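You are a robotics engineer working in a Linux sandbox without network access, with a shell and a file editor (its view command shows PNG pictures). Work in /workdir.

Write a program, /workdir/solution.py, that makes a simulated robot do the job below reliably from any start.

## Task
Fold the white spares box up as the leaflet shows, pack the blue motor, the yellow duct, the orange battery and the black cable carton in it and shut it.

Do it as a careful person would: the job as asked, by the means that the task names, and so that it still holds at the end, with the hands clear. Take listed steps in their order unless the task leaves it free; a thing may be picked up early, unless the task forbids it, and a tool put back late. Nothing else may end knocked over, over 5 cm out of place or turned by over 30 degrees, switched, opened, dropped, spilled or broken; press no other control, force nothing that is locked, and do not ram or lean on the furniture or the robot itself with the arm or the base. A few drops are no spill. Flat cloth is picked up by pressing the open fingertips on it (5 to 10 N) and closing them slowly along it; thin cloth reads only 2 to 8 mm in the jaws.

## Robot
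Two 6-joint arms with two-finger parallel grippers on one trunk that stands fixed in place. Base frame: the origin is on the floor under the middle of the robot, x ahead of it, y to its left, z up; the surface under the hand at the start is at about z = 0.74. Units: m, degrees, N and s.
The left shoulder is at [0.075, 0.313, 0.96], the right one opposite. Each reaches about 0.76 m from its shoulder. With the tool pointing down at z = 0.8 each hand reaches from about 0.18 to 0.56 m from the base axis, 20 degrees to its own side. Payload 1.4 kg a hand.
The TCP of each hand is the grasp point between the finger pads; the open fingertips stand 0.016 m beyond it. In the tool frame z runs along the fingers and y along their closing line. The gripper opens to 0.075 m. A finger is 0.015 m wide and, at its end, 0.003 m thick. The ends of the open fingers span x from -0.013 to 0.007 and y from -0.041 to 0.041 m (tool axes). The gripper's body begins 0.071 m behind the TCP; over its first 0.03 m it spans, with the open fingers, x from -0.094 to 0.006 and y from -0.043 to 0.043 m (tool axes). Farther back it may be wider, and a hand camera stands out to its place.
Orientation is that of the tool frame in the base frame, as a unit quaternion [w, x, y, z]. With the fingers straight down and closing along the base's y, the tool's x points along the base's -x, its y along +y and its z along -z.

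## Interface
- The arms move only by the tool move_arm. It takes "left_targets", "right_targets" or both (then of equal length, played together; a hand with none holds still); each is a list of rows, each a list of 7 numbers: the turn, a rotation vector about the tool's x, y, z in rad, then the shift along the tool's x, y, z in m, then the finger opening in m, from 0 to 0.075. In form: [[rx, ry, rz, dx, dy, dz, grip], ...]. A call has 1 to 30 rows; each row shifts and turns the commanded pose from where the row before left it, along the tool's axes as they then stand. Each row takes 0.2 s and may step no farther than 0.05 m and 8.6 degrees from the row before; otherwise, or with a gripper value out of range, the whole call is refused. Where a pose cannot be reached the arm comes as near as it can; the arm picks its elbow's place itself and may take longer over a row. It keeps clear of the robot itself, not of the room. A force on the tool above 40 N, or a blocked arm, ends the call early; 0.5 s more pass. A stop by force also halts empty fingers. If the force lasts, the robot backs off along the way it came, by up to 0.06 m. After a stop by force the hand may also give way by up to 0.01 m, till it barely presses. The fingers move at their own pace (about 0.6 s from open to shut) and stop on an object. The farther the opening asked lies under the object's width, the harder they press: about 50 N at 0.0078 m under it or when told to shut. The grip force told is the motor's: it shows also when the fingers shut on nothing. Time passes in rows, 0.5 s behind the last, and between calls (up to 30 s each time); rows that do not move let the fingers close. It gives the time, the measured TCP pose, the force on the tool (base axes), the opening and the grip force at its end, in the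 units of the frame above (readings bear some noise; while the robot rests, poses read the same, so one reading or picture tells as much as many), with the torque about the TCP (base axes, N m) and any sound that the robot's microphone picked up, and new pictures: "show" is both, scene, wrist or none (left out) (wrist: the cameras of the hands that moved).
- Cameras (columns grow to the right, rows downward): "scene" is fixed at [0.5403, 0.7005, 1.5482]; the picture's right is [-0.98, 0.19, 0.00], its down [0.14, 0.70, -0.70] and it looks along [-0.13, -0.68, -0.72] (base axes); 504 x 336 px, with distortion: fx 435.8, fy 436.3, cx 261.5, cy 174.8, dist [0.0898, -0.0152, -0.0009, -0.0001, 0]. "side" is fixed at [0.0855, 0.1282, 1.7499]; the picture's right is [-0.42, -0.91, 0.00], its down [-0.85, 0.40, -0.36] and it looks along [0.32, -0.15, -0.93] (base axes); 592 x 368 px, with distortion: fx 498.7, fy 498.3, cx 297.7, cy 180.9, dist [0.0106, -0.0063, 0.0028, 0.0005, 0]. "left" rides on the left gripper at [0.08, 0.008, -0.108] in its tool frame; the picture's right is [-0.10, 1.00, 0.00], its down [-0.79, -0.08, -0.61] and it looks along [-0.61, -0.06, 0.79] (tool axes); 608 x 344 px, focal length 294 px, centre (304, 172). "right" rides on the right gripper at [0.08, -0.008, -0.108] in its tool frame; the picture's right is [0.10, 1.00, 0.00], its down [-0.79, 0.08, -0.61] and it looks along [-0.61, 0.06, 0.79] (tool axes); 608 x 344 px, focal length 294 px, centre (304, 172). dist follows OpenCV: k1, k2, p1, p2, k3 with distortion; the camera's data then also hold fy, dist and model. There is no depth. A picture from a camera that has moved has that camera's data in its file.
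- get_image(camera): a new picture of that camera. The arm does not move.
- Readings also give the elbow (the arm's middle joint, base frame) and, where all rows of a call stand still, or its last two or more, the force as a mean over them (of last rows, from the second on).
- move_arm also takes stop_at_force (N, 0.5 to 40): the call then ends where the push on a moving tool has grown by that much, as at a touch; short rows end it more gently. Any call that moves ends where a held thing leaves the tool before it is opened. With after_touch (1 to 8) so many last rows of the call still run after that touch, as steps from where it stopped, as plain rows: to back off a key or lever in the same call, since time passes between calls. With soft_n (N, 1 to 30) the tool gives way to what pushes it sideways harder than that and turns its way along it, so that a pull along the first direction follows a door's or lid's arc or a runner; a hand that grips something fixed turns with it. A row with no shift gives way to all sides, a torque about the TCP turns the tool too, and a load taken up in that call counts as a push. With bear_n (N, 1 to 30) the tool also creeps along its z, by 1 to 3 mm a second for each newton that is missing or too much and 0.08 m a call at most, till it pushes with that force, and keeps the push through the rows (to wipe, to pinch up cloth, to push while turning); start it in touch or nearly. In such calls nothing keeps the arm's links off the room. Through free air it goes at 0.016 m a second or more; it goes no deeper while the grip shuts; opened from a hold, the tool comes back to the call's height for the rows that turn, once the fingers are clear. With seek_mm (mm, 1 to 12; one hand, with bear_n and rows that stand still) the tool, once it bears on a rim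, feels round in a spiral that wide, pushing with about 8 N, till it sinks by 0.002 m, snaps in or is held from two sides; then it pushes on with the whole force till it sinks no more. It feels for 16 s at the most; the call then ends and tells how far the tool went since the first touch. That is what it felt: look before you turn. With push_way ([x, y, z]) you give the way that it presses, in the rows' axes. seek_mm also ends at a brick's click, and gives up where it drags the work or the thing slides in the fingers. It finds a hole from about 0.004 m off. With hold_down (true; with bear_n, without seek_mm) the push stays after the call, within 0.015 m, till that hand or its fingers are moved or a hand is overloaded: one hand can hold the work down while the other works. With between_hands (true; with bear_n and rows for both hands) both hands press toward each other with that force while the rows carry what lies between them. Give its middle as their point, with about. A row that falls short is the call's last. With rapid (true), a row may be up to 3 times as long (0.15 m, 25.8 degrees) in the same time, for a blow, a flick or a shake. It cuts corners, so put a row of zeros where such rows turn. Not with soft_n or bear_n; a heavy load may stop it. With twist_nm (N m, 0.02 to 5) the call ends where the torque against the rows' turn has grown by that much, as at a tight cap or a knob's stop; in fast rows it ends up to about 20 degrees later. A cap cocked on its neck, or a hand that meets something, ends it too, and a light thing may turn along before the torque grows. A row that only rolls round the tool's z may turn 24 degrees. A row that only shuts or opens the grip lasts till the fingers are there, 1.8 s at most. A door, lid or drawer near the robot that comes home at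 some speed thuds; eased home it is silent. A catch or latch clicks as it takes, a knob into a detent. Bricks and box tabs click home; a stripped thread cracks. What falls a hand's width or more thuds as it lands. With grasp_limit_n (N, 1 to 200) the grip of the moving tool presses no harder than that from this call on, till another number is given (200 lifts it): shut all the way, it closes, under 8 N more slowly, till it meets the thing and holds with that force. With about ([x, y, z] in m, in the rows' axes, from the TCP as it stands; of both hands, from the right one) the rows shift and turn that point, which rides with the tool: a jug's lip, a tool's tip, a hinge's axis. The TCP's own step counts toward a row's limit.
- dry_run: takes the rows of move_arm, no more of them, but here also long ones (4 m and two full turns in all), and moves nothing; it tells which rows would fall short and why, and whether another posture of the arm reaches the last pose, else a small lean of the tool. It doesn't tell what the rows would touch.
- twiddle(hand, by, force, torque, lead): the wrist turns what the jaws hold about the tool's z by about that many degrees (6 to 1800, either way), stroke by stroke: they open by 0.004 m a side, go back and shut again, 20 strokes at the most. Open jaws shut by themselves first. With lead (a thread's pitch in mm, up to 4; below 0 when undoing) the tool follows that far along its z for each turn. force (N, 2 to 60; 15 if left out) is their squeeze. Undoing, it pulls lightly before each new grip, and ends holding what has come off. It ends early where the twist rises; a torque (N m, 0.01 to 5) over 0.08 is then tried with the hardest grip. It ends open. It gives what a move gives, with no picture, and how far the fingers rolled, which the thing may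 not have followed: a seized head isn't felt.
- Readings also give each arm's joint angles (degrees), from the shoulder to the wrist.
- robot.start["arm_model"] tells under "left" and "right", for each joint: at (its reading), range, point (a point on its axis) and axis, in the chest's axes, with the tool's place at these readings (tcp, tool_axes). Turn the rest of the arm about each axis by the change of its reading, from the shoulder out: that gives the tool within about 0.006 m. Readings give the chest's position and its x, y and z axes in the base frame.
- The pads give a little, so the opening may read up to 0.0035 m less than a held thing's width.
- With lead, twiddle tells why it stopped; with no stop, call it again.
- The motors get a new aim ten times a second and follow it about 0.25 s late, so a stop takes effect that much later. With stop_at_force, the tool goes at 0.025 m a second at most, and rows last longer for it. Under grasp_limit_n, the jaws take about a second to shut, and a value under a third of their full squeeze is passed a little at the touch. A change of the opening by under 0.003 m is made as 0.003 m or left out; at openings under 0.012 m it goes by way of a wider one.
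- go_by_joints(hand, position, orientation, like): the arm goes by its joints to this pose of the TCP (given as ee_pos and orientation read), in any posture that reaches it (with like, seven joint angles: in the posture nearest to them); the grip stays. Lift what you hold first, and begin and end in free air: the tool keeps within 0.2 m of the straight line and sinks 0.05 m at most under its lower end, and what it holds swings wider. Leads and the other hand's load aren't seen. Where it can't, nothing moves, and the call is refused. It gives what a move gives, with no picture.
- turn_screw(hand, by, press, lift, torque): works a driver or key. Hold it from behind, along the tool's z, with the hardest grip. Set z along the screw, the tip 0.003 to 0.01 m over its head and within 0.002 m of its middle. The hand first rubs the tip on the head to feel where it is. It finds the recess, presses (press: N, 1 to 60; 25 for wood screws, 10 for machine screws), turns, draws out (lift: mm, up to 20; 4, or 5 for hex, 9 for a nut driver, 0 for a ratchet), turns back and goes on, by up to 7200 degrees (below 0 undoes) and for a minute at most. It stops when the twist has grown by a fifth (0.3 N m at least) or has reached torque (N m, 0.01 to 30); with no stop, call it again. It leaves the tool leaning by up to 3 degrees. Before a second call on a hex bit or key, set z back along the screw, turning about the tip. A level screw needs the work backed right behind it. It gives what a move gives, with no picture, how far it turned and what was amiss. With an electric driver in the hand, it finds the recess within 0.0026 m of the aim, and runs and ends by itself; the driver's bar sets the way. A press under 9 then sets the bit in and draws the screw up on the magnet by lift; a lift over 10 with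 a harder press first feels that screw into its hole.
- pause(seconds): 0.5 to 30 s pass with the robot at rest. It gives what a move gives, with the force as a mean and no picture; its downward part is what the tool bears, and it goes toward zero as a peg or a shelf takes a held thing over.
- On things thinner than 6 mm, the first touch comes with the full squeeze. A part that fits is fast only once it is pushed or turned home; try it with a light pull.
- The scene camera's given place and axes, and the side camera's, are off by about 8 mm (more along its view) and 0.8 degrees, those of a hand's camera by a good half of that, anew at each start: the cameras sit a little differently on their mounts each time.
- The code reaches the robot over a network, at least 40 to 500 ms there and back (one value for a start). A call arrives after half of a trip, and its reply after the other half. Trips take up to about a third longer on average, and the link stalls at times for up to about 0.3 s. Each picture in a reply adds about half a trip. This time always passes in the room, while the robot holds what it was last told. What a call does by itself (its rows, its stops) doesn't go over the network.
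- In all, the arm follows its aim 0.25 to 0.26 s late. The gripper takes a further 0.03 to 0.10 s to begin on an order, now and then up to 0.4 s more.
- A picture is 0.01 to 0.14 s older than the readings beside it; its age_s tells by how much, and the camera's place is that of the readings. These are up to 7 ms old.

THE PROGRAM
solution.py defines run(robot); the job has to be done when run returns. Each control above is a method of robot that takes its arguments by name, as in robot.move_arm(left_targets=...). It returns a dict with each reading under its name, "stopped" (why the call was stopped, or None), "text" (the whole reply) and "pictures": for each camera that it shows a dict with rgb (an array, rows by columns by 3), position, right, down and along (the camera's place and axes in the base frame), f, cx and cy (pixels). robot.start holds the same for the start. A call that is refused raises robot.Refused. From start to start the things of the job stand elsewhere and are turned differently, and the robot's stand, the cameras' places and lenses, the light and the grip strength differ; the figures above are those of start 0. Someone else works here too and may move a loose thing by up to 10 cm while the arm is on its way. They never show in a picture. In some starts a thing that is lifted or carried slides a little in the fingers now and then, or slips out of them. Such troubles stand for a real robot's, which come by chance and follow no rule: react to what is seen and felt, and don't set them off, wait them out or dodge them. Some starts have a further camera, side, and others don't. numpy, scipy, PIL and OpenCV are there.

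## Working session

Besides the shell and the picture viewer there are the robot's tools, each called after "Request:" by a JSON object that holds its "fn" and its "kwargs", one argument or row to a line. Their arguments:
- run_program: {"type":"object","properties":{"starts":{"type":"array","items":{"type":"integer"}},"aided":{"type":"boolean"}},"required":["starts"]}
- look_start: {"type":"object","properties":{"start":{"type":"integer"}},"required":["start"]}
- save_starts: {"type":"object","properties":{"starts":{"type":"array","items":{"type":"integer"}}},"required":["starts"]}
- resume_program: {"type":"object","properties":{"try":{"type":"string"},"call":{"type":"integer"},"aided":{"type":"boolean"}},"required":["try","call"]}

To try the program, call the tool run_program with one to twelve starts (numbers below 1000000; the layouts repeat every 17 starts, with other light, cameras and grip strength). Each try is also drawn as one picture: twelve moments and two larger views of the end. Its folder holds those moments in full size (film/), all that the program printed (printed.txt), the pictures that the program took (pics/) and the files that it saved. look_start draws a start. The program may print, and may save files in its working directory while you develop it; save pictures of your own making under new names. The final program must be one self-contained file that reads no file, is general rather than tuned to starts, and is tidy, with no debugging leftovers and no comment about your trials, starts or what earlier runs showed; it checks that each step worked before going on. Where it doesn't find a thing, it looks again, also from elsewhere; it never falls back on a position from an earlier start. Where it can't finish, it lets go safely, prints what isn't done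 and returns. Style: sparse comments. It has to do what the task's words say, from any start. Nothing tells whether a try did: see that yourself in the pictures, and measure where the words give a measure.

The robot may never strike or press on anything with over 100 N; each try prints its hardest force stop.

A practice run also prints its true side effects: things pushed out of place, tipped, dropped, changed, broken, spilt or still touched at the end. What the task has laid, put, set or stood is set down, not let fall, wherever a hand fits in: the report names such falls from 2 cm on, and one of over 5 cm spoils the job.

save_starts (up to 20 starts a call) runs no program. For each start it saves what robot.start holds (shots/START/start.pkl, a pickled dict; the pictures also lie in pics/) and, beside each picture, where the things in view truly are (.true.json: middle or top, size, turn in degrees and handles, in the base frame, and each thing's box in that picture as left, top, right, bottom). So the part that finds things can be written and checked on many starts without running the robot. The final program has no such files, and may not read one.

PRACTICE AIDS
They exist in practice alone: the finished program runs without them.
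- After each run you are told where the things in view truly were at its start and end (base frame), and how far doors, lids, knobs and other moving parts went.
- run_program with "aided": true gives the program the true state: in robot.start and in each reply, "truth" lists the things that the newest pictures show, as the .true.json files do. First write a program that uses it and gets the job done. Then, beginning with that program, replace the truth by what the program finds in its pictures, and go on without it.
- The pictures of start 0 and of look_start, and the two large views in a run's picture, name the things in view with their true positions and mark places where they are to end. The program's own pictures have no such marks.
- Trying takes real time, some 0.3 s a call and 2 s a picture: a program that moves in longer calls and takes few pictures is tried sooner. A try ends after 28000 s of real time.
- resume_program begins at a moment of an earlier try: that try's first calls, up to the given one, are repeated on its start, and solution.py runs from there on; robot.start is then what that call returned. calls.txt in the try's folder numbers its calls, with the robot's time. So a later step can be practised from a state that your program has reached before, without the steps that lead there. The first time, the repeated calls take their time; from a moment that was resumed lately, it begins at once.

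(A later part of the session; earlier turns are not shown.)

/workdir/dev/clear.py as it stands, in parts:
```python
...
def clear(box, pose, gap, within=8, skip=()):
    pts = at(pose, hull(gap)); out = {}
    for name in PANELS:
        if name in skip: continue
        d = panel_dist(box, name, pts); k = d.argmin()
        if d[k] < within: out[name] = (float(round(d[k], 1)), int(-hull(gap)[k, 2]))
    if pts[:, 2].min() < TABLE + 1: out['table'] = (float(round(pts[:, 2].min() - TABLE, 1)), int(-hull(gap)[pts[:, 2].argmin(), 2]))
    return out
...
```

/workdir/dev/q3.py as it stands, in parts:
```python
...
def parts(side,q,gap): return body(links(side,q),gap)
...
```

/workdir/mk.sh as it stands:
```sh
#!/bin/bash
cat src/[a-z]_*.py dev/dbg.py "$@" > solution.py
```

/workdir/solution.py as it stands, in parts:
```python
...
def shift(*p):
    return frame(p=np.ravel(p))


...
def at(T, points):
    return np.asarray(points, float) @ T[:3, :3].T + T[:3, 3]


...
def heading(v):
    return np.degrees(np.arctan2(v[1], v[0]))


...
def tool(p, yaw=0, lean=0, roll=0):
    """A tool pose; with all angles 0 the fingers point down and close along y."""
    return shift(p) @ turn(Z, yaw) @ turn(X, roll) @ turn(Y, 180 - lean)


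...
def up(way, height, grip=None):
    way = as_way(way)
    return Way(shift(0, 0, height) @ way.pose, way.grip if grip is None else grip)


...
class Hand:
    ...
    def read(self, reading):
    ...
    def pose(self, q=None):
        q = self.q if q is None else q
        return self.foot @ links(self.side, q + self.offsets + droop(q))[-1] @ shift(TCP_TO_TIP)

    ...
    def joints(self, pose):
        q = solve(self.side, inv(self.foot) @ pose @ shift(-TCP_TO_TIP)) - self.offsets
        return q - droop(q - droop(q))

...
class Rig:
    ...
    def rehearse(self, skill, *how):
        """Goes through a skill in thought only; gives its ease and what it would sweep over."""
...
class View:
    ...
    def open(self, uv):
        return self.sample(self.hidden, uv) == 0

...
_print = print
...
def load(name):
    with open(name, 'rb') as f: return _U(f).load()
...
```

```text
truly, at the start (base frame, m): white spares box middle [0.32, -0.127, 0.741], turned -119.0 degrees; blue motor middle [0.306, 0.129, 0.754], turned -38.0 degrees; white spares box inside top [0.321, -0.128, 0.743], turned -119.0 degrees; yellow duct middle [0.416, 0.148, 0.753], turned -115.0 degrees; orange battery middle [0.329, -0.433, 0.75], turned -28.0 degrees; black cable carton middle [0.28, -0.331, 0.749], turned 15.0 degrees; white spares box left front ear middle [0.308, 0.019, 0.741], turned to -0.0 degrees (shut 90.0, open 0.0); white spares box right side middle [0.261, -0.234, 0.741], turned to 0.0 degrees (shut 90.0, open 0.0); white spares box right back ear middle [0.33, -0.272, 0.741], turned to 0.0 degrees (shut 90.0, open 0.0); white spares box wall top middle [0.229, -0.077, 0.741], turned to -0.0 degrees (shut 90.0, open 0.0); white spares box front wall middle [0.25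, -0.088, 0.741], turned to -0.0 degrees (shut 90.0, open 0.0); white spares box left side middle [0.379, -0.02, 0.741], turned to 0.0 degrees (shut 90.0, open 0.0); white spares box inner wall middle [0.209, -0.066, 0.741], turned to -0.0 degrees (shut 90.0, open 0.0); white spares box right front ear middle [0.19, -0.194, 0.741], turned to -0.0 degrees (shut 90.0, open 0.0); white spares box right lid wing middle [0.403, -0.3, 0.741], turned to 0.0 degrees (shut 90.0, open 0.0); white spares box left back ear middle [0.448, -0.058, 0.741], turned to 0.0 degrees (shut 90.0, open 0.0)
truly, at the end (base frame, m): white spares box inside top [0.355, -0.028, 0.743], turned 5.0 degrees; guard ring nut middle [0.31, 0.385, 0.746], turned -90.0 degrees; spinner nut middle [0.315, 0.305, 0.749], turned -90.0 degrees; propeller middle [0.477, 0.515, 0.752], turned -75.0 degrees; front guard middle [0.465, 0.344, 0.767], turned -90.0 degrees; desk fan base middle [0.395, 0.685, 0.769], turned -90.0 degrees; white spares box wall top middle [0.36, -0.086, 0.783], turned to 83.5 degrees (shut 90.0, open 0.0); white spares box front wall middle [0.36, -0.089, 0.762], turned to 89.3 degrees (shut 90.0, open 0.0)
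truly, parts that move: white spares box left front ear turns from 90 (shut) to 0 (open) degrees: -0 at the start, -72.2 to 158.1 on the way, 89.5 at the end; white spares box right side turns from 90 (shut) to 0 (open) degrees: 0 at the start, -0.1 to 159.5 on the way, 90.7 at the end; white spares box right back ear turns from 90 (shut) to 0 (open) degrees: 0 at the start, -75 to 169.3 on the way, 89.4 at the end; white spares box wall top turns from 90 (shut) to 0 (open) degrees: -0 at the start, -0 to 98.3 on the way, 83.5 at the end; white spares box front wall turns from 90 (shut) to 0 (open) degrees: -0 at the start, -0.1 to 90.8 on the way, 89.3 at the end; white spares box left side turns from 90 (shut) to 0 (open) degrees: 0 at the start, -0.1 to 158.9 on the way, 90 at the end; white spares box inner wall turns from 90 (shut) to 0 (open) degrees: -0 at the start, -0 to 109.2 on the way, 95.4 at the end; white spares box right front ear turns from 90 (shut) to 0 (open) degrees: -0 at the start, -75 to 159 on the way, 89.5 at the end
Trying to roll in the front wall: the arm fell short.
The box is folded, packed and shut.

start 63: the program ran to its end; ended at 979 s after 757 calls; force stops 0; side effects: none; picture: runs/076_start63/film.png
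truly, at the start (base frame, m): white spares box middle [0.355, -0.009, 0.741], turned -116.0 degrees; blue motor middle [0.295, 0.239, 0.754], turned -1.0 degrees; white spares box inside top [0.357, -0.01, 0.743], turned -116.0 degrees; yellow duct middle [0.56, 0.128, 0.753], turned 32.0 degrees; orange battery middle [0.317, -0.175, 0.75], turned 159.0 degrees; black cable carton middle [0.337, -0.254, 0.749], turned 131.0 degrees; white spares box left front ear middle [0.334, 0.136, 0.741], turned to -0.0 degrees (shut 90.0, open 0.0); white spares box right back ear middle [0.374, -0.153, 0.741], turned to 0.0 degrees (shut 90.0, open 0.0); white spares box right side middle [0.302, -0.119, 0.741], turned to 0.0 degrees (shut 90.0, open 0.0); white spares box left side middle [0.408, 0.101, 0.741], turned to 0.0 degrees (shut 90.0, open 0.0); white spares box right lid wing middle [0.448, -0.177, 0.741], turned to 0.0 degrees (shut 90.0, open 0.0); white spares box wall top middle [0.261, 0.036, 0.741], turned to -0.0 degrees (shut 90.0, open 0.0); white spares box front wall middle [0.283, 0.025, 0.741], turned to -0.0 degrees (shut 90.0, open 0.0); white spares box inner wall middle [0.24, 0.046, 0.741], turned to 0.0 degrees (shut 90.0, open 0.0); white spares box right front ear middle [0.229, -0.084, 0.741], turned to -0.0 degrees (shut 90.0, open 0.0); white spares box back wall middle [0.427, -0.043, 0.741], turned to -0.0 degrees (shut 90.0, open 0.0)
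truly, at the end (base frame, m): white spares box inside top [0.368, -0.041, 0.743], turned 4.0 degrees; spinner nut middle [0.315, 0.405, 0.749], turned -90.0 degrees; front guard middle [0.465, 0.445, 0.767], turned -90.0 degrees; propeller middle [0.477, 0.615, 0.752], turned -75.0 degrees; desk fan base middle [0.395, 0.785, 0.769], turned -90.0 degrees; white spares box wall top middle [0.372, -0.099, 0.783], turned to 83.9 degrees (shut 90.0, open 0.0); white spares box front wall middle [0.372, -0.102, 0.762], turned to 89.3 degrees (shut 90.0, open 0.0)
truly, parts that move: white spares box left front ear turns from 90 (shut) to 0 (open) degrees: -0 at the start, -75.5 to 159 on the way, 89.5 at the end; white spares box right back ear turns from 90 (shut) to 0 (open) degrees: 0 at the start, -75.5 to 170.4 on the way, 89.3 at the end; white spares box right side turns from 90 (shut) to 0 (open) degrees: 0 at the start, -0.1 to 159.8 on the way, 90.5 at the end; white spares box left side turns from 90 (shut) to 0 (open) degrees: 0 at the start, -0.1 to 159.7 on the way, 91.7 at the end; white spares box right lid wing turns from 90 (shut) to 0 (open) degrees: 0 at the start, 0 to 156.6 on the way, 89.3 at the end; white spares box wall top turns from 90 (shut) to 0 (open) degrees: -0 at the start, -0 to 98.5 on the way, 83.9 at the end; white spares box front wall turns from 90 (shut) to 0 (open) degrees: -0 at the start, -0.1 to 90.7 on the way, 89.3 at the end; white spares box inner wall turns from 90 (shut) to 0 (open) degrees: 0 at the start, 0 to 109.6 on the way, 95 at the end
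Trying to make room: the fingers missed the orange battery.
The box is folded, packed and shut.

start 64: the program ran to its end; ended at 1099 s after 794 calls; force stops 1, the hardest at 40 N; side effects: none; picture: runs/076_start64/film.png
truly, at the start (base frame, m): white spares box middle [0.365, 0.034, 0.741], turned -98.0 degrees; blue motor middle [0.445, 0.357, 0.754], turned -2.0 degrees; white spares box inside top [0.367, 0.034, 0.743], turned -98.0 degrees; yellow duct middle [0.388, 0.245, 0.753], turned -75.0 degrees; orange battery middle [0.396, -0.182, 0.75], turned -99.0 degrees; black cable carton middle [0.605, -0.148, 0.749], turned 174.0 degrees; white spares box left front ear middle [0.302, 0.166, 0.741], turned to -0.0 degrees (shut 90.0, open 0.0); white spares box left side middle [0.383, 0.155, 0.741], turned to 0.0 degrees (shut 90.0, open 0.0); white spares box left back ear middle [0.461, 0.143, 0.741], turned to 0.0 degrees (shut 90.0, open 0.0); white spares box front wall middle [0.286, 0.045, 0.741], turned to -0.0 degrees (shut 90.0, open 0.0); white spares box wall top middle [0.263, 0.049, 0.741], turned to -0.0 degrees (shut 90.0, open 0.0); white spares box inner wall middle [0.239, 0.052, 0.741], turned to -0.0 degrees (shut 90.0, open 0.0); white spares box back wall middle [0.444, 0.022, 0.741], turned to -0.0 degrees (shut 90.0, open 0.0); white spares box left lid wing middle [0.536, 0.122, 0.741], turned to 0.0 degrees (shut 90.0, open 0.0); white spares box lid middle [0.518, 0.011, 0.741], turned to -0.0 degrees (shut 90.0, open 0.0); spinner nut middle [0.365, 0.455, 0.749], turned -90.0 degrees
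truly, at the end (base frame, m): white spares box inside top [0.374, -0.03, 0.743], turned 14.0 degrees; spinner nut middle [0.365, 0.455, 0.749], turned -90.0 degrees; guard ring nut middle [0.36, 0.535, 0.746], turned -90.0 degrees; desk fan motor middle [0.36, 0.62, 0.778], turned -90.0 degrees; front guard middle [0.515, 0.495, 0.767], turned -90.0 degrees; propeller middle [0.527, 0.665, 0.752], turned -75.0 degrees
truly, parts that move: white spares box left front ear turns from 90 (shut) to 0 (open) degrees: -0 at the start, -74.7 to 158.8 on the way, 89.5 at the end; white spares box left side turns from 90 (shut) to 0 (open) degrees: 0 at the start, -0.1 to 159.4 on the way, 91.7 at the end; white spares box left back ear turns from 90 (shut) to 0 (open) degrees: 0 at the start, -74.6 to 169.8 on the way, 89.4 at the end; white spares box front wall turns from 90 (shut) to 0 (open) degrees: -0 at the start, -0.1 to 90.8 on the way, 89.3 at the end; white spares box wall top turns from 90 (shut) to 0 (open) degrees: -0 at the start, -0 to 98.7 on the way, 82.5 at the end; white spares box inner wall turns from 90 (shut) to 0 (open) degrees: -0 at the start, -0 to 109.6 on the way, 96.4 at the end; white spares box back wall turns from 90 (shut) to 0 (open) degrees: -0 at the start, -0.3 to 90.8 on the way, 87 at the end; white spares box left lid wing turns from 90 (shut) to 0 (open) degrees: 0 at the start, 0 to 157.4 on the way, 90.7 at the end
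The box is folded, packed and shut.

start 65: the program ran to its end; ended at 1037 s after 844 calls; force stops 1, the hardest at 40 N; side effects: none; picture: runs/076_start65/film.png
truly, at the start (base frame, m): white spares box middle [0.359, -0.051, 0.741], turned -95.0 degrees; blue motor middle [0.519, 0.168, 0.754], turned 50.0 degrees; white spares box inside top [0.361, -0.051, 0.743], turned -95.0 degrees; yellow duct middle [0.458, 0.278, 0.753], turned -168.0 degrees; orange battery middle [0.441, -0.258, 0.75], turned 21.0 degrees; black cable carton middle [0.346, -0.259, 0.749], turned -139.0 degrees; white spares box right side middle [0.348, -0.173, 0.741], turned to 0.0 degrees (shut 90.0, open 0.0); white spares box right back ear middle [0.426, -0.18, 0.741], turned to 0.0 degrees (shut 90.0, open 0.0); white spares box right front ear middle [0.267, -0.165, 0.741], turned to -0.0 degrees (shut 90.0, open 0.0); white spares box back wall middle [0.439, -0.059, 0.741], turned to -0.0 degrees (shut 90.0, open 0.0); white spares box right lid wing middle [0.505, -0.177, 0.741], turned to 0.0 degrees (shut 90.0, open 0.0); white spares box left front ear middle [0.289, 0.078, 0.741], turned to -0.0 degrees (shut 90.0, open 0.0); white spares box front wall middle [0.28, -0.044, 0.741], turned to -0.0 degrees (shut 90.0, open 0.0); white spares box wall top middle [0.256, -0.041, 0.741], turned to -0.0 degrees (shut 90.0, open 0.0); white spares box inner wall middle [0.233, -0.039, 0.741], turned to 0.0 degrees (shut 90.0, open 0.0); white spares box left side middle [0.371, 0.071, 0.741], turned to 0.0 degrees (shut 90.0, open 0.0)
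truly, at the end (base frame, m): white spares box inside top [0.355, -0.029, 0.743], turned 5.0 degrees; guard ring nut middle [0.31, 0.485, 0.746], turned -90.0 degrees; spinner nut middle [0.315, 0.405, 0.749], turned -90.0 degrees; front guard middle [0.465, 0.445, 0.767], turned -90.0 degrees; propeller middle [0.477, 0.615, 0.752], turned -75.0 degrees; desk fan base middle [0.395, 0.785, 0.769], turned -90.0 degrees; white spares box wall top middle [0.36, -0.087, 0.783], turned to 84.7 degrees (shut 90.0, open 0.0)
truly, parts that move: white spares box right side turns from 90 (shut) to 0 (open) degrees: 0 at the start, -0.1 to 159.7 on the way, 90.7 at the end; white spares box right back ear turns from 90 (shut) to 0 (open) degrees: 0 at the start, -75.3 to 166.4 on the way, 89.3 at the end; white spares box right front ear turns from 90 (shut) to 0 (open) degrees: -0 at the start, -75.3 to 159 on the way, 89.5 at the end; white spares box back wall turns from 90 (shut) to 0 (open) degrees: -0 at the start, -0.5 to 90.8 on the way, 86.9 at the end; white spares box right lid wing turns from 90 (shut) to 0 (open) degrees: 0 at the start, -0.2 to 157 on the way, 89.3 at the end; white spares box left front ear turns from 90 (shut) to 0 (open) degrees: -0 at the start, -76.9 to 157.2 on the way, 89.5 at the end; white spares box front wall turns from 90 (shut) to 0 (open) degrees: -0 at the start, -0 to 90.8 on the way, 89.3 at the end; white spares box wall top turns from 90 (shut) to 0 (open) degrees: -0 at the start, -0 to 98.8 on the way, 84.7 at the end
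Trying to raise the sides: the left side still lies flat.
The box is folded, packed and shut.

start 67: the program ran to its end; ended at 1035 s after 435 calls; force stops 0; side effects: none; picture: runs/076_start67/film.png
truly, at the start (base frame, m): white spares box middle [0.336, 0.039, 0.741], turned -4.0 degrees; blue motor middle [0.304, 0.344, 0.754], turned 138.0 degrees; white spares box inside top [0.337, 0.04, 0.743], turned -4.0 degrees; yellow duct middle [0.62, 0.385, 0.753], turned -30.0 degrees; orange battery middle [0.288, -0.182, 0.75], turned 2.0 degrees; black cable carton middle [0.415, -0.197, 0.749], turned 71.0 degrees; white spares box inner wall middle [0.327, -0.088, 0.741], turned to 0.0 degrees (shut 90.0, open 0.0); white spares box wall top middle [0.329, -0.065, 0.741], turned to -0.0 degrees (shut 90.0, open 0.0); white spares box lid flap middle [0.354, 0.262, 0.741], turned to 0.0 degrees (shut 90.0, open 0.0); white spares box lid middle [0.348, 0.192, 0.741], turned to -0.0 degrees (shut 90.0, open 0.0); white spares box front wall middle [0.33, -0.041, 0.741], turned to -0.0 degrees (shut 90.0, open 0.0); white spares box left lid wing middle [0.237, 0.203, 0.741], turned to 0.0 degrees (shut 90.0, open 0.0); white spares box back wall middle [0.343, 0.118, 0.741], turned to -0.0 degrees (shut 90.0, open 0.0); white spares box left front ear middle [0.209, -0.033, 0.741], turned to -0.0 degrees (shut 90.0, open 0.0); white spares box right front ear middle [0.452, -0.052, 0.741], turned to -0.0 degrees (shut 90.0, open 0.0); white spares box left back ear middle [0.221, 0.127, 0.741], turned to 0.0 degrees (shut 90.0, open 0.0)
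truly, at the end (base frame, m): white spares box middle [0.336, 0.039, 0.741], turned -4.0 degrees; blue motor middle [0.304, 0.344, 0.754], turned 138.0 degrees; white spares box inside top [0.337, 0.04, 0.743], turned -4.0 degrees; yellow duct middle [0.62, 0.385, 0.753], turned -30.0 degrees; orange battery middle [0.288, -0.182, 0.75], turned 2.0 degrees; black cable carton middle [0.415, -0.197, 0.749], turned 71.0 degrees; spinner nut middle [0.315, 0.505, 0.749], turned -90.0 degrees; guard ring nut middle [0.31, 0.585, 0.746], turned -90.0 degrees; desk fan motor middle [0.31, 0.67, 0.778], turned -90.0 degrees; front guard middle [0.465, 0.545, 0.767], turned -90.0 degrees; white spares box lid flap middle [0.354, 0.262, 0.741], turned to 0.0 degrees (shut 90.0, open 0.0); white spares box left lid wing middle [0.237, 0.203, 0.741], turned to 0.0 degrees (shut 90.0, open 0.0); white spares box lid middle [0.348, 0.192, 0.741], turned to -0.0 degrees (shut 90.0, open 0.0); propeller middle [0.477, 0.715, 0.752], turned -75.0 degrees; white spares box left back ear middle [0.221, 0.127, 0.741], turned to 0.0 degrees (shut 90.0, open 0.0); white spares box right lid wing middle [0.46, 0.186, 0.741], turned to 0.0 degrees (shut 90.0, open 0.0)
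truly, parts that move: white spares box inner wall turns from 90 (shut) to 0 (open) degrees: 0 at the start, 0 to 0 on the way, 0 at the end; white spares box wall top turns from 90 (shut) to 0 (open) degrees: -0 at the start, -0 to -0 on the way, -0 at the end; white spares box lid flap turns from 90 (shut) to 0 (open) degrees: 0 at the start, 0 to 0 on the way, 0 at the end; white spares box lid turns from 90 (shut) to 0 (open) degrees: -0 at the start, -0 to -0 on the way, -0 at the end; white spares box front wall turns from 90 (shut) to 0 (open) degrees: -0 at the start, -0 to -0 on the way, -0 at the end; white spares box left lid wing turns from 90 (shut) to 0 (open) degrees: 0 at the start, 0 to 0 on the way, 0 at the end; white spares box back wall turns from 90 (shut) to 0 (open) degrees: -0 at the start, -0 to -0 on the way, -0 at the end; white spares box left front ear turns from 90 (shut) to 0 (open) degrees: -0 at the start, -0 to -0 on the way, -0 at the end
Trying to make room: the left hand cannot reach so far.
Trying to make room: the left hand cannot reach so far.
Trying to make room: the left hand cannot reach so far.
Trying to make room: the left hand cannot reach so far.
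Trying to make room: the left hand cannot reach so far.
Trying to make room: the left hand cannot reach so far.
Trying to make room: the left hand cannot reach so far.
Trying to make room: the left hand cannot reach so far.
Trying to make room: the left hand cannot reach so far.
Trying to make room: the left hand cannot reach so far.
Trying to make room: the left hand cannot reach so far.
Trying to make room: the left hand cannot reach so far.
Trying to make room: the left hand cannot reach so far.
Trying to make room: the left hand cannot reach so far.
Trying to make room: the left hand cannot reach so far.
Trying to make room: the left hand cannot reach so far.
Trying to make room: the left hand cannot reach so far.
Trying to make room: the left hand cannot reach so far.
Trying to make room: the left hand cannot reach so far.
Trying to make room: the left hand cannot reach so far.
Trying to make room: the left hand cannot reach so far.
Trying to make room: the left hand cannot reach so far.
Trying to make room: the left hand cannot reach so far.
Trying to make room: the left hand cannot reach so far.
Not done: make room, raise the sides, fold in the ears of the left side, fold in the ears of the right side, roll in the front wall, raise the lid, fold the left wing, fold the right wing, fold the flap, pack the black cable carton, pack the orange battery, pack the yellow duct, pack the blue motor, shut the lid.
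```

```bash
cd /workdir && head -30 runs/076_start67/log.txt | cut -c1-220; echo; head -40 runs/076_start54/log.txt | cut -c1-260
```

```text
== 96.1 stage 1 make room | cpu 13
  box [334.5  38.4  -4.6] off [-1.5 -0.6 -0.6] near/right 192 -276 {'blue motor': [np.float64(0.52)], 'yellow duct': [np.float64(0.56)], 'orange battery': [np.float64(0.77)], 'black cable carton': [np.float64(0.66)]}
   blue motor [303.7 343.   20.6] off [-2.  -0.7] 0
   yellow duct [620.  383.5  -4.1] off [-2.  2.] 0
   orange battery [ 285.8 -181.8    1.8] off [1.5 0.3] 0
   black cable carton [ 412.2 -196.7   70.5] off [1.1 1.7] -1
  96.1 awkward (yellow duct black cable carton)
>> Trying to make room: the left hand cannot reach so far.
  145.2 look [335.1  38.7  -4.6] share 0.98 off [ 0.5  0.4 -0.1] 
  145.2 awkward (yellow duct black cable carton)
>> Trying to make room: the left hand cannot reach so far.
  185.0 look [334.6  38.9  -4.6] share 0.98 off [0.  0.5 0. ] LS 4/0?
  185.0 awkward (yellow duct black cable carton)
>> Trying to make room: the left hand cannot reach so far.
  224.7 look [334.5  38.5  -4.6] share 0.98 off [ 0.   0.1 -0. ] LS 4/0?
  224.7 awkward (yellow duct black cable carton)
>> Trying to make room: the left hand cannot reach so far.
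  264.4 look [334.8  38.9  -4.6] share 0.98 off [ 0.2  0.5 -0. ] LS 4/0?
  264.4 awkward (yellow duct black cable carton)
>> Trying to make room: the left hand cannot reach so far.
  304.4 look [334.8  38.   -4.7] share 0.98 off [ 0.3 -0.3 -0.1] LS 4/0?
  304.4 awkward (yellow duct black cable carton)
>> Trying to make room: the left hand cannot reach so far.
  339.0 ADRIFT left [ 0.1 -2.8  4.5 -2.5  0.2  0. ]
  344.5 look [334.4  39.1  -4.6] share 0.98 off [-0.2  0.7  0. ] LS 4/0?
  344.5 awkward (yellow duct black cable carton)
>> Trying to make room: the left hand cannot reach so far.
  384.4 look [334.9  37.9  -4.7] share 0.98 off [ 0.4 -0.4 -0.1] LS 4/0?
  384.4 awkward (yellow duct black cable carton)
>> Trying to make room: the left hand cannot reach so far.

== 89.7 stage 1 make room | cpu 14
  box [434.7  56.2 -65.2] off [ 3.7 -1.8 -0.2] near/right 280 -276 {'blue motor': [np.float64(0.45), np.float64(0.45), np.float64(0.0)], 'yellow duct': [np.float64(0.59)], 'orange battery': [np.float64(0.79)], 'black cable carton': [np.float64(0.62)]}
   blue motor [555.  326.5  15.9] off [ 1.3 -0.3] 0
   yellow duct [368.8 361.2  -3. ] off [ 0.  -1.2] 0
   orange battery [ 476.  -149.7   64.7] off [1.  0.3] 1
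   black cable carton [672.1 -96.4 157.3] off [-0.1  0.1] -1
  89.7 awkward (orange battery black cable carton)
  132.8 down [-5.2 -0.8 -2.2] 19.2
  135.8 parked orange battery [ 352.  -220.    15.3]
  160.1 down [-0.4 -4.   0.2] 26.4
  ! 162.1 right hand out of reach, approached as far as the arm can: row 1 (row 1: the arm can't take that pose from this posture; short by 0.0 m and 3.0 degrees)
  163.3 ADRIFT right [-0.2 -0.3 -3.4  6.5  0.2 -0. ]
  173.0 down [0.2 0.8 3.9] 26.4
>> Trying to make room: the arm fell short.
  185.1 look [434.5  55.6 -65.1] share 0.96 off [ 0.5 -0.5  0.1] 
  185.1 awkward (black cable carton)
  ! stopped 208.1 stopped in row 2 (right hand): the force on the tool passed its limit at 40 N (the readings are from after the stop); th
>> Trying to make room: stopped in row 2 (right hand): the force on the tool passed its limit at 40 N (the readings are from after the stop); the commanded pose is now the measured one.
  217.3 look [434.5  56.5 -65. ] share 0.96 off [-0.3 -0.1  0.2] 
  217.3 awkward (black cable carton)
  251.1 down [-3.2 -1.8  0.1] 26.8
  254.4 parked black cable carton [ 512. -220.   10.]
== 254.4 stage 2 raise the sides | cpu 44
  254.4 move to [392.  10. -90.] shove (150 0)
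  265.1 pressed [-0.7 -0.5  2.8] [-3.4 -0.9  2.2]
  273.1 look [403.4   2.6 -90.6] share 0.96 off [ 0.7  0.8 -0.4] 
  273.1 raise the sides 0.81
  284.7 pressed [-1.1  2.5  3.4]
  292.0 edge [-1.9 42.4  2.3] 1.8
  298.6 top [ 1.7 26.5  6.6]
  306.9 look [402.9   2.1 -90.4] share 0.96 off [ 0.2  0.3 -0.2] LS 8/8 RS 1/1
  317.8 pressed [-1.1 -5.   2.4]
  327.1 edge [-0.  40.6  2.3] 1.9
  333.5 top [ 0.1 37.6 -4.4]
  341.5 look [402.6   2.7 -90.6] share 0.95 off [-0.4  0.  -0.4] LS 11/11 RS 8/9
  352.8 pressed [-7.3 -6.8 -0.3]
  ! stopped 360.0 stopped in row 10 (left hand): the force on the tool passed its limit at 40 N (the readings are from after the stop); th
  363.1 scoop [ 3.4 39.8  2.4]
  367.4 over [  1.7 -20.7  21. ]
  379.6 look [402.9   2.7 -90.5] share 0.85 off [ 0.6  0.3 -0.4] LS 87/88 LF -36/-35 LB -35/-35
```

View /workdir/runs/076_start61/film.png

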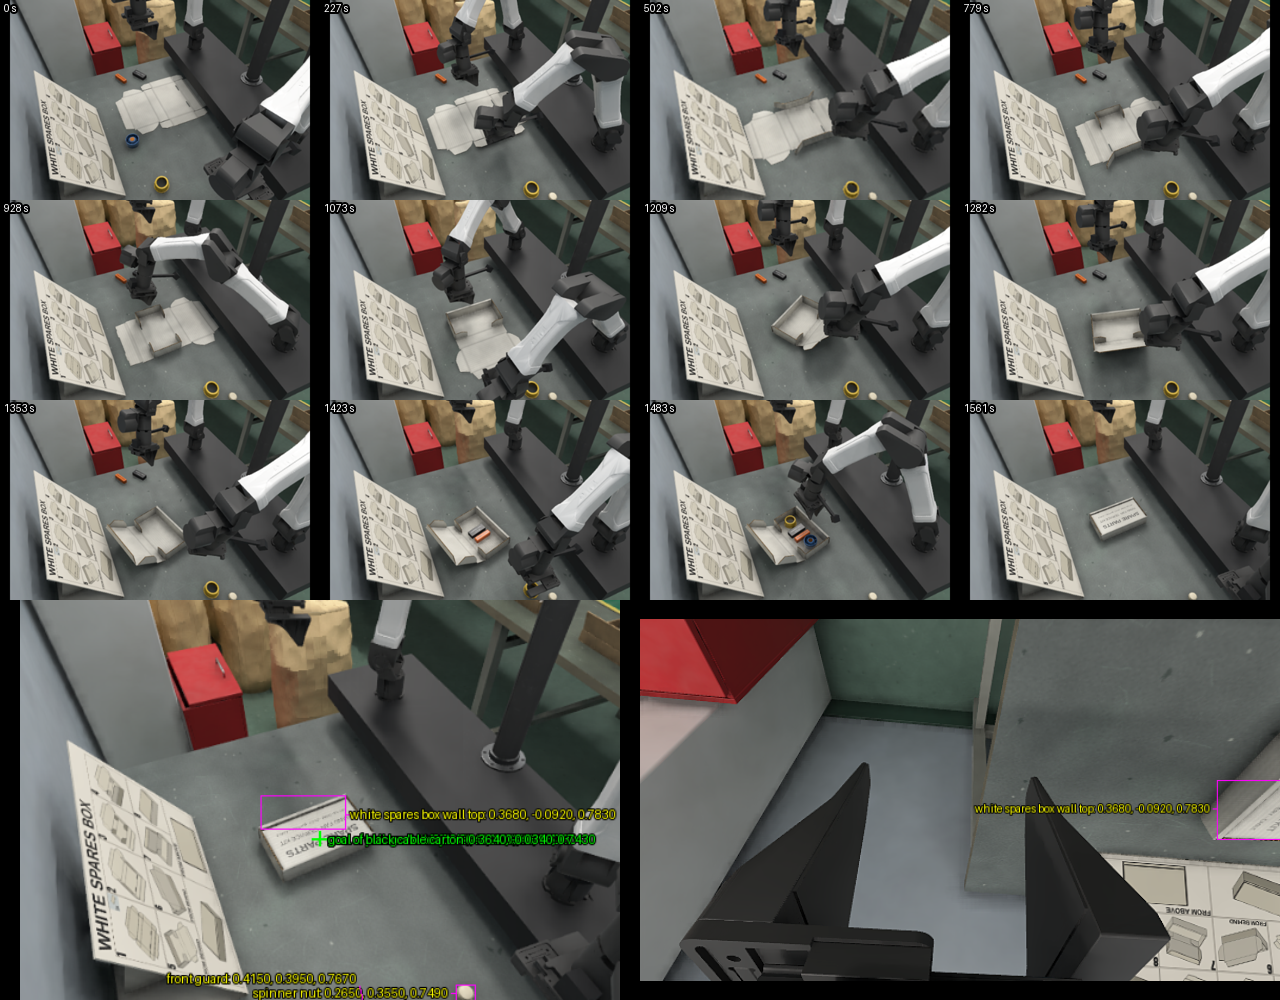

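```bash
cd /workdir && awk '$0 ~ /^ *(7[0-9]|8[0-9]|9[0-9]|10[0-9]) /' runs/076_start67/calls.txt | cut -c1-170 | head -40; head -3 runs/076_start67/calls.txt | cut -c1-200; ls runs/076_start67 | head -20; cat dev/fake.py
```

```text
70 146.6 s get_image
71 147.1 s get_image
72 171.3 s move_arm
73 172.7 s pause
74 173.1 s get_image
75 173.7 s get_image
76 174.2 s get_image
77 175.5 s go_by_joints
78 176.6 s go_by_joints
79 177.7 s move_arm
80 179.3 s move_arm
81 180.6 s move_arm
82 183.7 s move_arm
83 185.0 s pause
84 185.4 s get_image
85 186.0 s get_image
86 186.6 s get_image
87 187.1 s get_image
88 211.4 s move_arm
89 212.9 s pause
90 213.2 s get_image
91 213.7 s get_image
92 214.3 s get_image
93 215.7 s go_by_joints
94 216.8 s go_by_joints
95 217.9 s move_arm
96 219.2 s move_arm
97 220.4 s move_arm
98 223.3 s move_arm
99 224.7 s pause
100 225.0 s get_image
101 225.6 s get_image
102 226.2 s get_image
103 226.7 s get_image
104 250.9 s move_arm
105 252.2 s pause
106 252.6 s get_image
107 253.1 s get_image
108 253.6 s get_image
109 254.9 s go_by_joints
1 3.0 s move_arm
2 3.4 s get_image
3 4.0 s get_image
calls.txt
film
film.png
log.txt
look_00145.2.pkl
look_00185.0.pkl
look_00224.7.pkl
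look_00264.4.pkl
look_00304.4.pkl
look_00344.5.pkl
look_00384.4.pkl
look_00423.8.pkl
look_00460.1.pkl
look_00496.7.pkl
look_00536.2.pkl
look_00575.1.pkl
look_00611.6.pkl
look_00651.1.pkl
look_00689.6.pkl
look_00728.5.pkl
"""Kinematic stand-in with perfect skills. usage: fake.py [-v] starts..."""
import sys, pickle, os, json, glob, time, collections, numpy as np
from scipy.spatial.transform import Rotation as Ro
os.makedirs(f'/tmp/fake/{os.getpid()}', exist_ok=True); os.chdir(f'/tmp/fake/{os.getpid()}')
exec(compile(open('/workdir/solution.py').read(), '/workdir/solution.py', 'exec'))
class Fake:
    class Refused(Exception): pass
    def __init__(s, n):
        s.n = n; s.start = pickle.load(open(f'/workdir/shots/{n}/start.pkl', 'rb')); s.t = 0; s.calls = 0
        s.start['truth'] = [t for f in glob.glob(f'/workdir/shots/{n}/pics/*.true.json') for t in json.load(open(f))['things']]
        s.r = dict(s.start, truth=None)
    def reply(s):
        for h in s.rig.hands:
            T = links(h.side, h.aim)[-1]; x, y, z, w = Ro.from_matrix(T[:3, :3]).as_quat()
            s.r[h.name + '_ee_pos'] = T[:3, 3] / 1000; s.r[h.name + '_orientation'] = [w, x, y, z]
        s.calls += 1
        return dict(s.r, time=round(s.t, 1), stopped=None, text='heard: click')
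    def move_arm(s, **k):
        n = len(k.get('left_targets') or k.get('right_targets')); s.t += 0.2 * n + 0.8
        for side in ('left', 'right'):
            if k.get(side + '_targets'): s.r[side + '_finger_gap'] = k[side + '_targets'][-1][6] + 0.003 * bool(len(getattr(s.rig, side).load)) + 0.008 * (s.rig.stage == 5 and 'grasp_limit_n' in k and k[side + '_targets'][-1][6] == 0)
        return s.reply()
    def go_by_joints(s, **k): return s.reply()
    def pause(s, seconds): s.t += seconds + 0.3; return s.reply()
    def get_image(s, camera): s.t += 0.4; return s.reply()
init = Rig.__init__
def hook(self, robot): init(self, robot); robot.rig = self; RIG.append(self); self.heard = 'click'
Rig.__init__ = hook
_bias = Hand.bias
RIG = []
Hand.bias = lambda s, w, q: _bias(s, w, q) if RIG[-1].rehearsing else 0
Rig.expect = lambda *a: None
STICK[:] = 1e-3; BACKLASH[:] = 0
def fake_survey(rig):
    n = rig.robot.n; views = [rig.view(name, rig.robot.start['pictures'][name]) for name in rig.eyes]
    rig.box = true_box()
    rig.parts = {k: Part(k, spot(*1000 * np.array(TRUTH[k]['centre'][:2]), TRUTH[k]['yaw'])) for k in reversed(KINDS)}
    real = [f for f in sorted(glob.glob('/workdir/runs/*_start*/state_*.pkl')) if int(f.split('_start')[1].split('/')[0]) % 17 == n]
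    if real:
        r = load(real[0])[0]; rig.room = r.room; rig.room.apart = rig.room.apart + 4 * (int(real[0].split("runs/")[1][:3]) < 75)
    else:
        rig.room = Room(views, rig.box, rig.parts.values())
    rig.reply = rig.robot.reply()
JOB[0] = JOB[0]._replace(skill=fake_survey)
def look(rig):
    if not rig.rehearsing:
        rig.travel({hand: lookout(rig, hand, 0) for hand in rig.hands}); rig.pause(2.5); rig.doubt = ()
def approach(rig, ends): rig.travel(ends)
def latch(rig, hand): rig.box, rig.doubt = rig.box.bent(ROLLED), ()
def sight(rig, hand, name):
    rig.pause(2); return rig.parts[name]
def save(*a): pass
verbose = '-v' in sys.argv

_let_go = let_go
def let_go(rig):
    _let_go(rig)
    if COUNT['troubles'] > 2: raise SystemExit
def log(*a):
    s = ' '.join(map(str, a))
    if verbose and any(w in s for w in ('move to', 'awkward', 'parked', '>>', 'near/right')) or verbose and any(st.what in s and '==' not in s for st in JOB): _print(s)
    if 'move to' in s: COUNT['moves'] += 1
    if 'parked' in s: COUNT['parks'] += 1
    if '>> Trying' in s: COUNT['troubles'] += 1; verbose or _print('    ', s)
    if '>> Trying' in s and verbose: _print('     ', collections.Counter(WHY[-300:]).most_common(4))
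    if '>> Not done' in s: COUNT[s[13:40]] += 1
print = lambda *a: log('>>', *a)
if __name__ == '__main__':
    for n in [a for a in sys.argv[1:] if a != '-v']:
        COUNT = collections.Counter(); TRUTH.clear(); DBG['stage'] = 0; t0 = time.time()
        f = Fake(int(n)); run(f); _print(n, 'time', round(f.t), 'calls', f.calls, 'cpu', round(time.time() - t0), dict(COUNT), flush=True)
```

View /workdir/runs/076_start67/film.png

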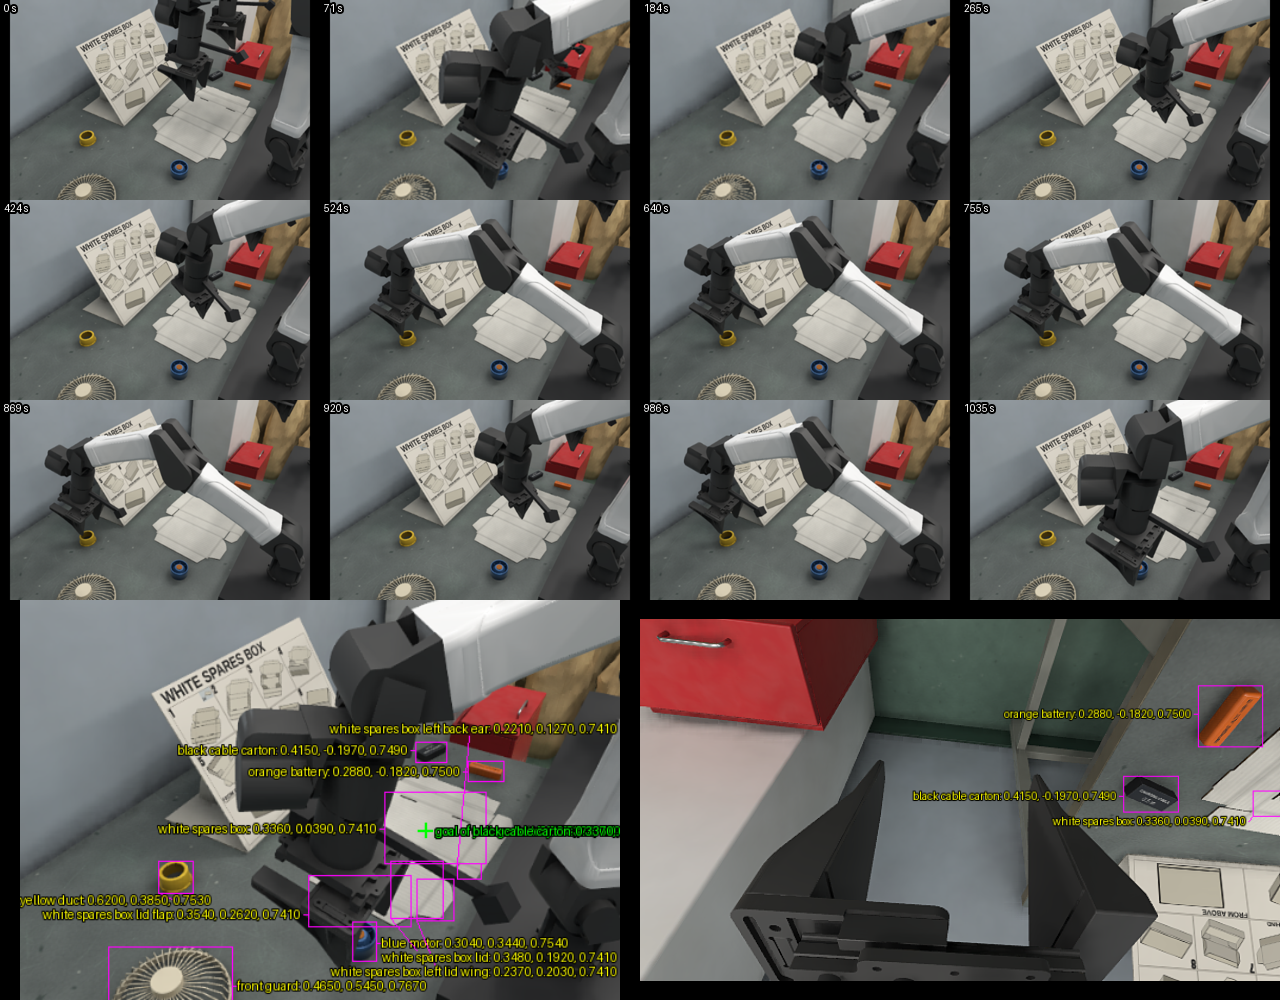

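```bash
cd /workdir && export OMP_NUM_THREADS=1 OPENBLAS_NUM_THREADS=1 && ./mk.sh && head -20 dev/feas.py | cut -c1-200; cat > dev/h1.py <<'E'
import glob,sys,os,collections
os.chdir('/tmp')
exec(compile(open('/workdir/solution.py').read(),'/workdir/solution.py','exec'))
rig,truth=load(sorted(glob.glob('/workdir/runs/076_start67/state*'))[0])
name='yellow duct'; hand=rig.left
part=rig.parts[name]; ahead=heading(part.pose[:3,3]-hand.shoulder)
for lean in (0,10,15,20,25,30,40):
    out=[]
    for a in (0,25,-25,50,-50):
        WHY.clear(); e=rig.rehearse(pick,name,hand,ahead+a,lean)[0]
        g=tool(at(part.pose,7*Z),ahead+a,lean)
        out.append(f'{e:.2f}'+(WHY[-1][-12:] if WHY else ''))
    g=tool(at(part.pose,7*Z),ahead,lean)
    _print(lean,out,[hand.joints(p)[2:4].round(0).tolist() for p in (g,up(g,30).pose,up(g,56).pose,up(g@shift(0,0,-35),35).pose)])
E
python3 dev/h1.py
```

```text
import sys, inspect
argv = sys.argv[1:]; sys.argv = sys.argv[:1]
exec(open('/workdir/dev/fake.py').read().split("\nif __name__")[0])
COUNT = collections.Counter()
class Empty:
    apart = np.full(GRID.shape[:2], 500.); bare = np.ones(GRID.shape[:2], bool); near = 100; right = -600
    def bears(s, p, spare=8): return (p[..., 0] > s.near + spare) & (p[..., 1] > s.right + spare)
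    def distance(s, p): return np.full(len(p), 500.)
def fresh(n=13):
    f = Fake(n); rig = RESUMED(f); fake_survey(rig); rig.room = Empty(); rig.parts = {}
    for h in rig.hands: h.goal = wide(h); h.q = h.aim = h.motors = h.joints(h.goal.pose)
    return rig
LAST = {}
_need = Rig.need
def need(self, ease, what):
    if ease < LAST.get('ease', 9):
        fr = [f for f in inspect.stack(0)[1:7] if f.function not in ('move', 'imagine', 'travel', 'close_in', 'lift', 'work', 'press', 'hold_front', 'pinch', 'release', 'haul')]
        LAST.update(ease=ease, what=f'{what[:18]}@{fr[0].function}:{fr[0].lineno}')
    _need(self, ease, what)
S0 = {}
0 ['0.00reach so far', '0.00reach so far', '0.00reach so far', '0.00reach so far', '0.00reach so far'] [[14.0, 83.0], [14.0, 86.0], [14.0, 88.0], [14.0, 90.0]]
10 ['0.00reach so far', '0.00reach so far', '0.00reach so far', '0.00reach so far', '0.00reach so far'] [[14.0, 74.0], [14.0, 77.0], [14.0, 79.0], [14.0, 81.0]]
15 ['0.00reach so far', '0.00reach so far', '0.00reach so far', '0.00reach so far', '0.00reach so far'] [[14.0, 69.0], [14.0, 72.0], [14.0, 75.0], [14.0, 76.0]]
20 ['1.00', '0.00reach so far', '0.00reach so far', '0.00reach so far', '0.00reach so far'] [[29.0, 55.0], [23.0, 62.0], [14.0, 69.0], [33.0, 61.0]]
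25 ['1.00', '1.00', '1.00', '0.00reach so far', '0.00reach so far'] [[51.0, 39.0], [49.0, 43.0], [46.0, 48.0], [55.0, 45.0]]
30 ['1.00', '1.00', '1.00', '1.00', '1.00'] [[64.0, 26.0], [63.0, 31.0], [61.0, 35.0], [69.0, 32.0]]
40 ['1.00', '1.00', '1.00', '1.00', '0.00ar something'] [[83.0, 4.0], [82.0, 8.0], [81.0, 12.0], [89.0, 10.0]]
```

```bash
cd /workdir && for s in 51 52 62; do echo "--- $s"; grep -B7 -A3 "fell short" runs/076_start$s/log.txt | grep -v "^      " | cut -c1-230; done; echo "--- 61"; sed -n '/stage 3/,/stage 5/p' runs/076_start61/log.txt | cut -c1-200
```

```text
--- 51
  506.4 look [438.3  15.5 -17. ] share 0.79 off [ 1.6  2.5 -0.1] LB 90/91 RB 93/90?
== 506.4 stage 6 raise the lid | cpu 51
  506.4 move to [401. -10. -10.] swing (left front wall 1 15)
  529.0 look [401.8  -8.9  -9.7] share 0.80 off [1.7 0.7 0.3] 
  529.0 raise the lid 0.61
  ! 548.0 left hand out of reach, approached as far as the arm can: row 21 (row 21: the arm would meet the other arm; short by 0.006 m and 1.0 degrees)
>> Trying to raise the lid: the arm fell short.
  558.1 look [398.  -18.1  -9.6] share 0.78 off [ 2.1 -0.4  0.3] LB 88/90 RB 90/90? BW 36/42 LID 14/7 FL 0/1
== 558.1 stage 7 fold the left wing | cpu 55
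  558.1 fold the left wing 1
--- 52
  600.0 look [437.   15.9 -17.8] share 0.77 off [0.6 0.6 0.5] LB 89/89 RB 92/91?
== 600.0 stage 6 raise the lid | cpu 67
  600.0 move to [379. -10. -10.] swing (left front wall 1 15)
  600.0 ADRIFT right [-1.4 -0.3 -0.2  0.1 -2.5 -0.8]
  624.9 look [379.   -9.9  -9.7] share 0.81 off [1.6 1.6 0.5] 
  624.9 raise the lid 0.30
  ! 652.4 left hand out of reach, approached as far as the arm can: row 21 (row 21: the arm would meet the other arm; short by 0.008 m and 1.0 degrees)
>> Trying to raise the lid: the arm fell short.
  664.4 look [379.  -16.6  -9.7] share 0.71 off [ 1.  -0.3  0.6] LB 89/90 RB 91/91? BW 39/42 LID 10/7 FL -0/1
== 664.4 stage 7 fold the left wing | cpu 74
  664.4 move to [436. -55.   0.] swing (right front wall 1 15)
--- 62
  677.6 latch [  5.2 -59.3  16.1] 9.8
  ! 679.1 heard: click, click
  679.1 latch [  4.8 -59.3   2.3] 9.2
  ! 682.4 right hand out of reach, approached as far as the arm can: row 1 (row 1: the arm can't take that pose from this posture; short by 0.0 m and 3.0 degrees)
>> Trying to roll in the front wall: the arm fell short.
  696.9 look [427.9 -15.9 -28. ] share 0.79 off [ 0.6  0.9 -0.3] LB 98/96 RB 98/96?
== 696.9 stage 6 raise the lid | cpu 68
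  696.9 move to [434. -38. -10.] swing (left front wall 1 15)
--- 61
== 362.0 stage 3 fold in the ears of the left side | cpu 49
  362.0 move to [337. -18. -90.] swing (left left side -1 15)
  391.8 look [338.2 -16.5 -89.9] share 0.69 off [-0.5 -1.5  0.3] 
  391.8 fold in the ears of the left side 0.77
  406.3 pressed [-2.5 -4.2  1.7]
  411.6 ear -37.4 38.6 28 0.00 [ 1.4 46.1 -1.4]
>> Trying to fold in the ears of the left side: the fingers missed the left front ear.
  427.1 look [338.6 -17.8 -90. ] share 0.74 off [ 0.8 -1.1  0.2] LS 79/81 LF -32/-31 LB -36/-36 FL -4/0?
  427.1 fold in the ears of the left side 0.50
  442.2 pressed [-2.8 -3.9  1.7]
  450.5 ear -32.3 43.7 28 0.00 [-2.4 53.5 -6.7]
>> Trying to fold in the ears of the left side: the fingers missed the left front ear.
  465.6 look [339.8 -17.5 -90.7] share 0.67 off [ 0.5 -0.8  0.5] LS 88/89 LF -10/-9 LB -37/-36 FL -5/0?
  465.6 fold in the ears of the left side 0.52
  481.8 pressed [-3.  -3.4  1.7]
  ! 486.0 left hand out of reach, approached as far as the arm can: row 2 (row 2: the arm would meet the robot's body; short by 0.013 m and 0.0 degrees)
>> Trying to fold in the ears of the left side: the arm fell short.
  501.5 look [340.2 -17.7 -90.8] share 0.67 off [ 0.7 -0.4  0.4] LS 87/89 LF -10/-10 LB -37/-36 FL -6/0?
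  501.5 move to [ 326.   38. -100.] swing (left left side -1 15)
  528.2 look [ 326.5   36.3 -100. ] share 0.74 off [ 0.  -1.4  0.2] FL -4/0?
  528.2 fold in the ears of the left side 0.42
  543.0 pressed [-5.8 -4.9  1.2]
  ! 548.1 left hand out of reach, approached as far as the arm can: row 1 (row 1: the arm would meet the robot's body; short by 0.004 m and 0.0 degrees)
>> Trying to fold in the ears of the left side: the arm fell short.
  563.4 look [ 326.5   36.2 -100. ] share 0.74 off [ 0.1 -1.4  0.2] LS 88/89 LF -10/-10 LB -37/-36
  563.4 fold in the ears of the left side 0.67
  578.3 pressed [-5.5 -6.4 -0.8]
  585.5 ear -10.3 59.7 28 0.00 [ 0.5 43.8 -0.7]
>> Trying to fold in the ears of the left side: the fingers missed the left front ear.
  600.4 look [ 326.7   36.9 -100.1] share 0.75 off [-0.7 -1.3  0.1] LS 79/81 LF -10/-9 LB -37/-36
  600.4 fold in the ears of the left side 0.40
  615.0 pressed [-6.5 -5.7 -0.6]
  ! 619.2 left hand out of reach, approached as far as the arm can: row 2 (row 2: the arm would meet the robot's body; short by 0.012 m and 0.0 degrees)
>> Trying to fold in the ears of the left side: the arm fell short.
  634.1 look [ 326.7   37.  -100.2] share 0.76 off [ 0.2 -1.2  0. ] LS 79/81 LF -10/-10 LB -37/-36
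  634.1 move to [392.  10.  90.] swing (left right side 1 0)
  668.5 look [366.7  20.7 158.2] share 0.82 off [ 1.4 -0.3  0.4] 
  668.5 move to [392.  10.  90.] swing (right left side 1 15)
  695.2 look [391.   11.6  90.2] share 0.72 off [0.8 0.8 0.4] 
  695.2 fold in the ears of the left side 0.96
  709.9 pressed [-4.3  3.1  1.7]
  714.9 ear -36.6 21.4 0 1.9 [ 1.7 43.3 -1. ]
  740.3 round [ -1.6 -12.2   9.9]
  744.3 crimp 9.5
  752.9 look [390.5  10.7  90.4] share 0.70 off [0.9 0.3 0.6] LS 86/86 LF 94/94 LB 92/91
  752.9 straighten left side
  779.2 look [391.1  13.9  90.9] share 0.69 off [1.1 0.7 0.1] 
== 779.2 stage 4 fold in the ears of the right side | cpu 82
  779.2 fold in the ears of the right side 1
  793.5 pressed [-3.6 -3.4  1.3]
  801.9 ear -38.8 37.2 15 0.00 [-0.1 46.  -4.7]
>> Trying to fold in the ears of the right side: the fingers missed the right back ear.
  817.2 look [391.   14.3  90.8] share 0.69 off [1.5 0.8 1. ] RS 92/93 RF -40/-40 RB -26/-26
  817.2 fold in the ears of the right side 1
  833.7 pressed [-3.1 -3.   1. ]
  842.1 ear -25.9 44.1 28 0.00 [ 0.8 43.9  0.1]
>> Trying to fold in the ears of the right side: the fingers missed the right back ear.
  857.0 look [391.2  14.3  90.7] share 0.72 off [0.5 0.6 0.9] RS 81/82 RF -40/-40 RB -26/-26
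  857.0 fold in the ears of the right side 1
  872.7 pressed [-2.7 -4.2  0.9]
  877.8 ear -26.3 33.7 0 2.3 [-0.5 39.8 -1.1]
  902.6 round [  0.9 -10.9   9.2]
  907.2 crimp 9.1
  915.9 look [390.8  14.9  90.7] share 0.70 off [ 1.1  0.  -0.1] RS 90/91 RF 94/93 RB 91/91
== 915.9 stage 5 roll in the front wall | cpu 91
```

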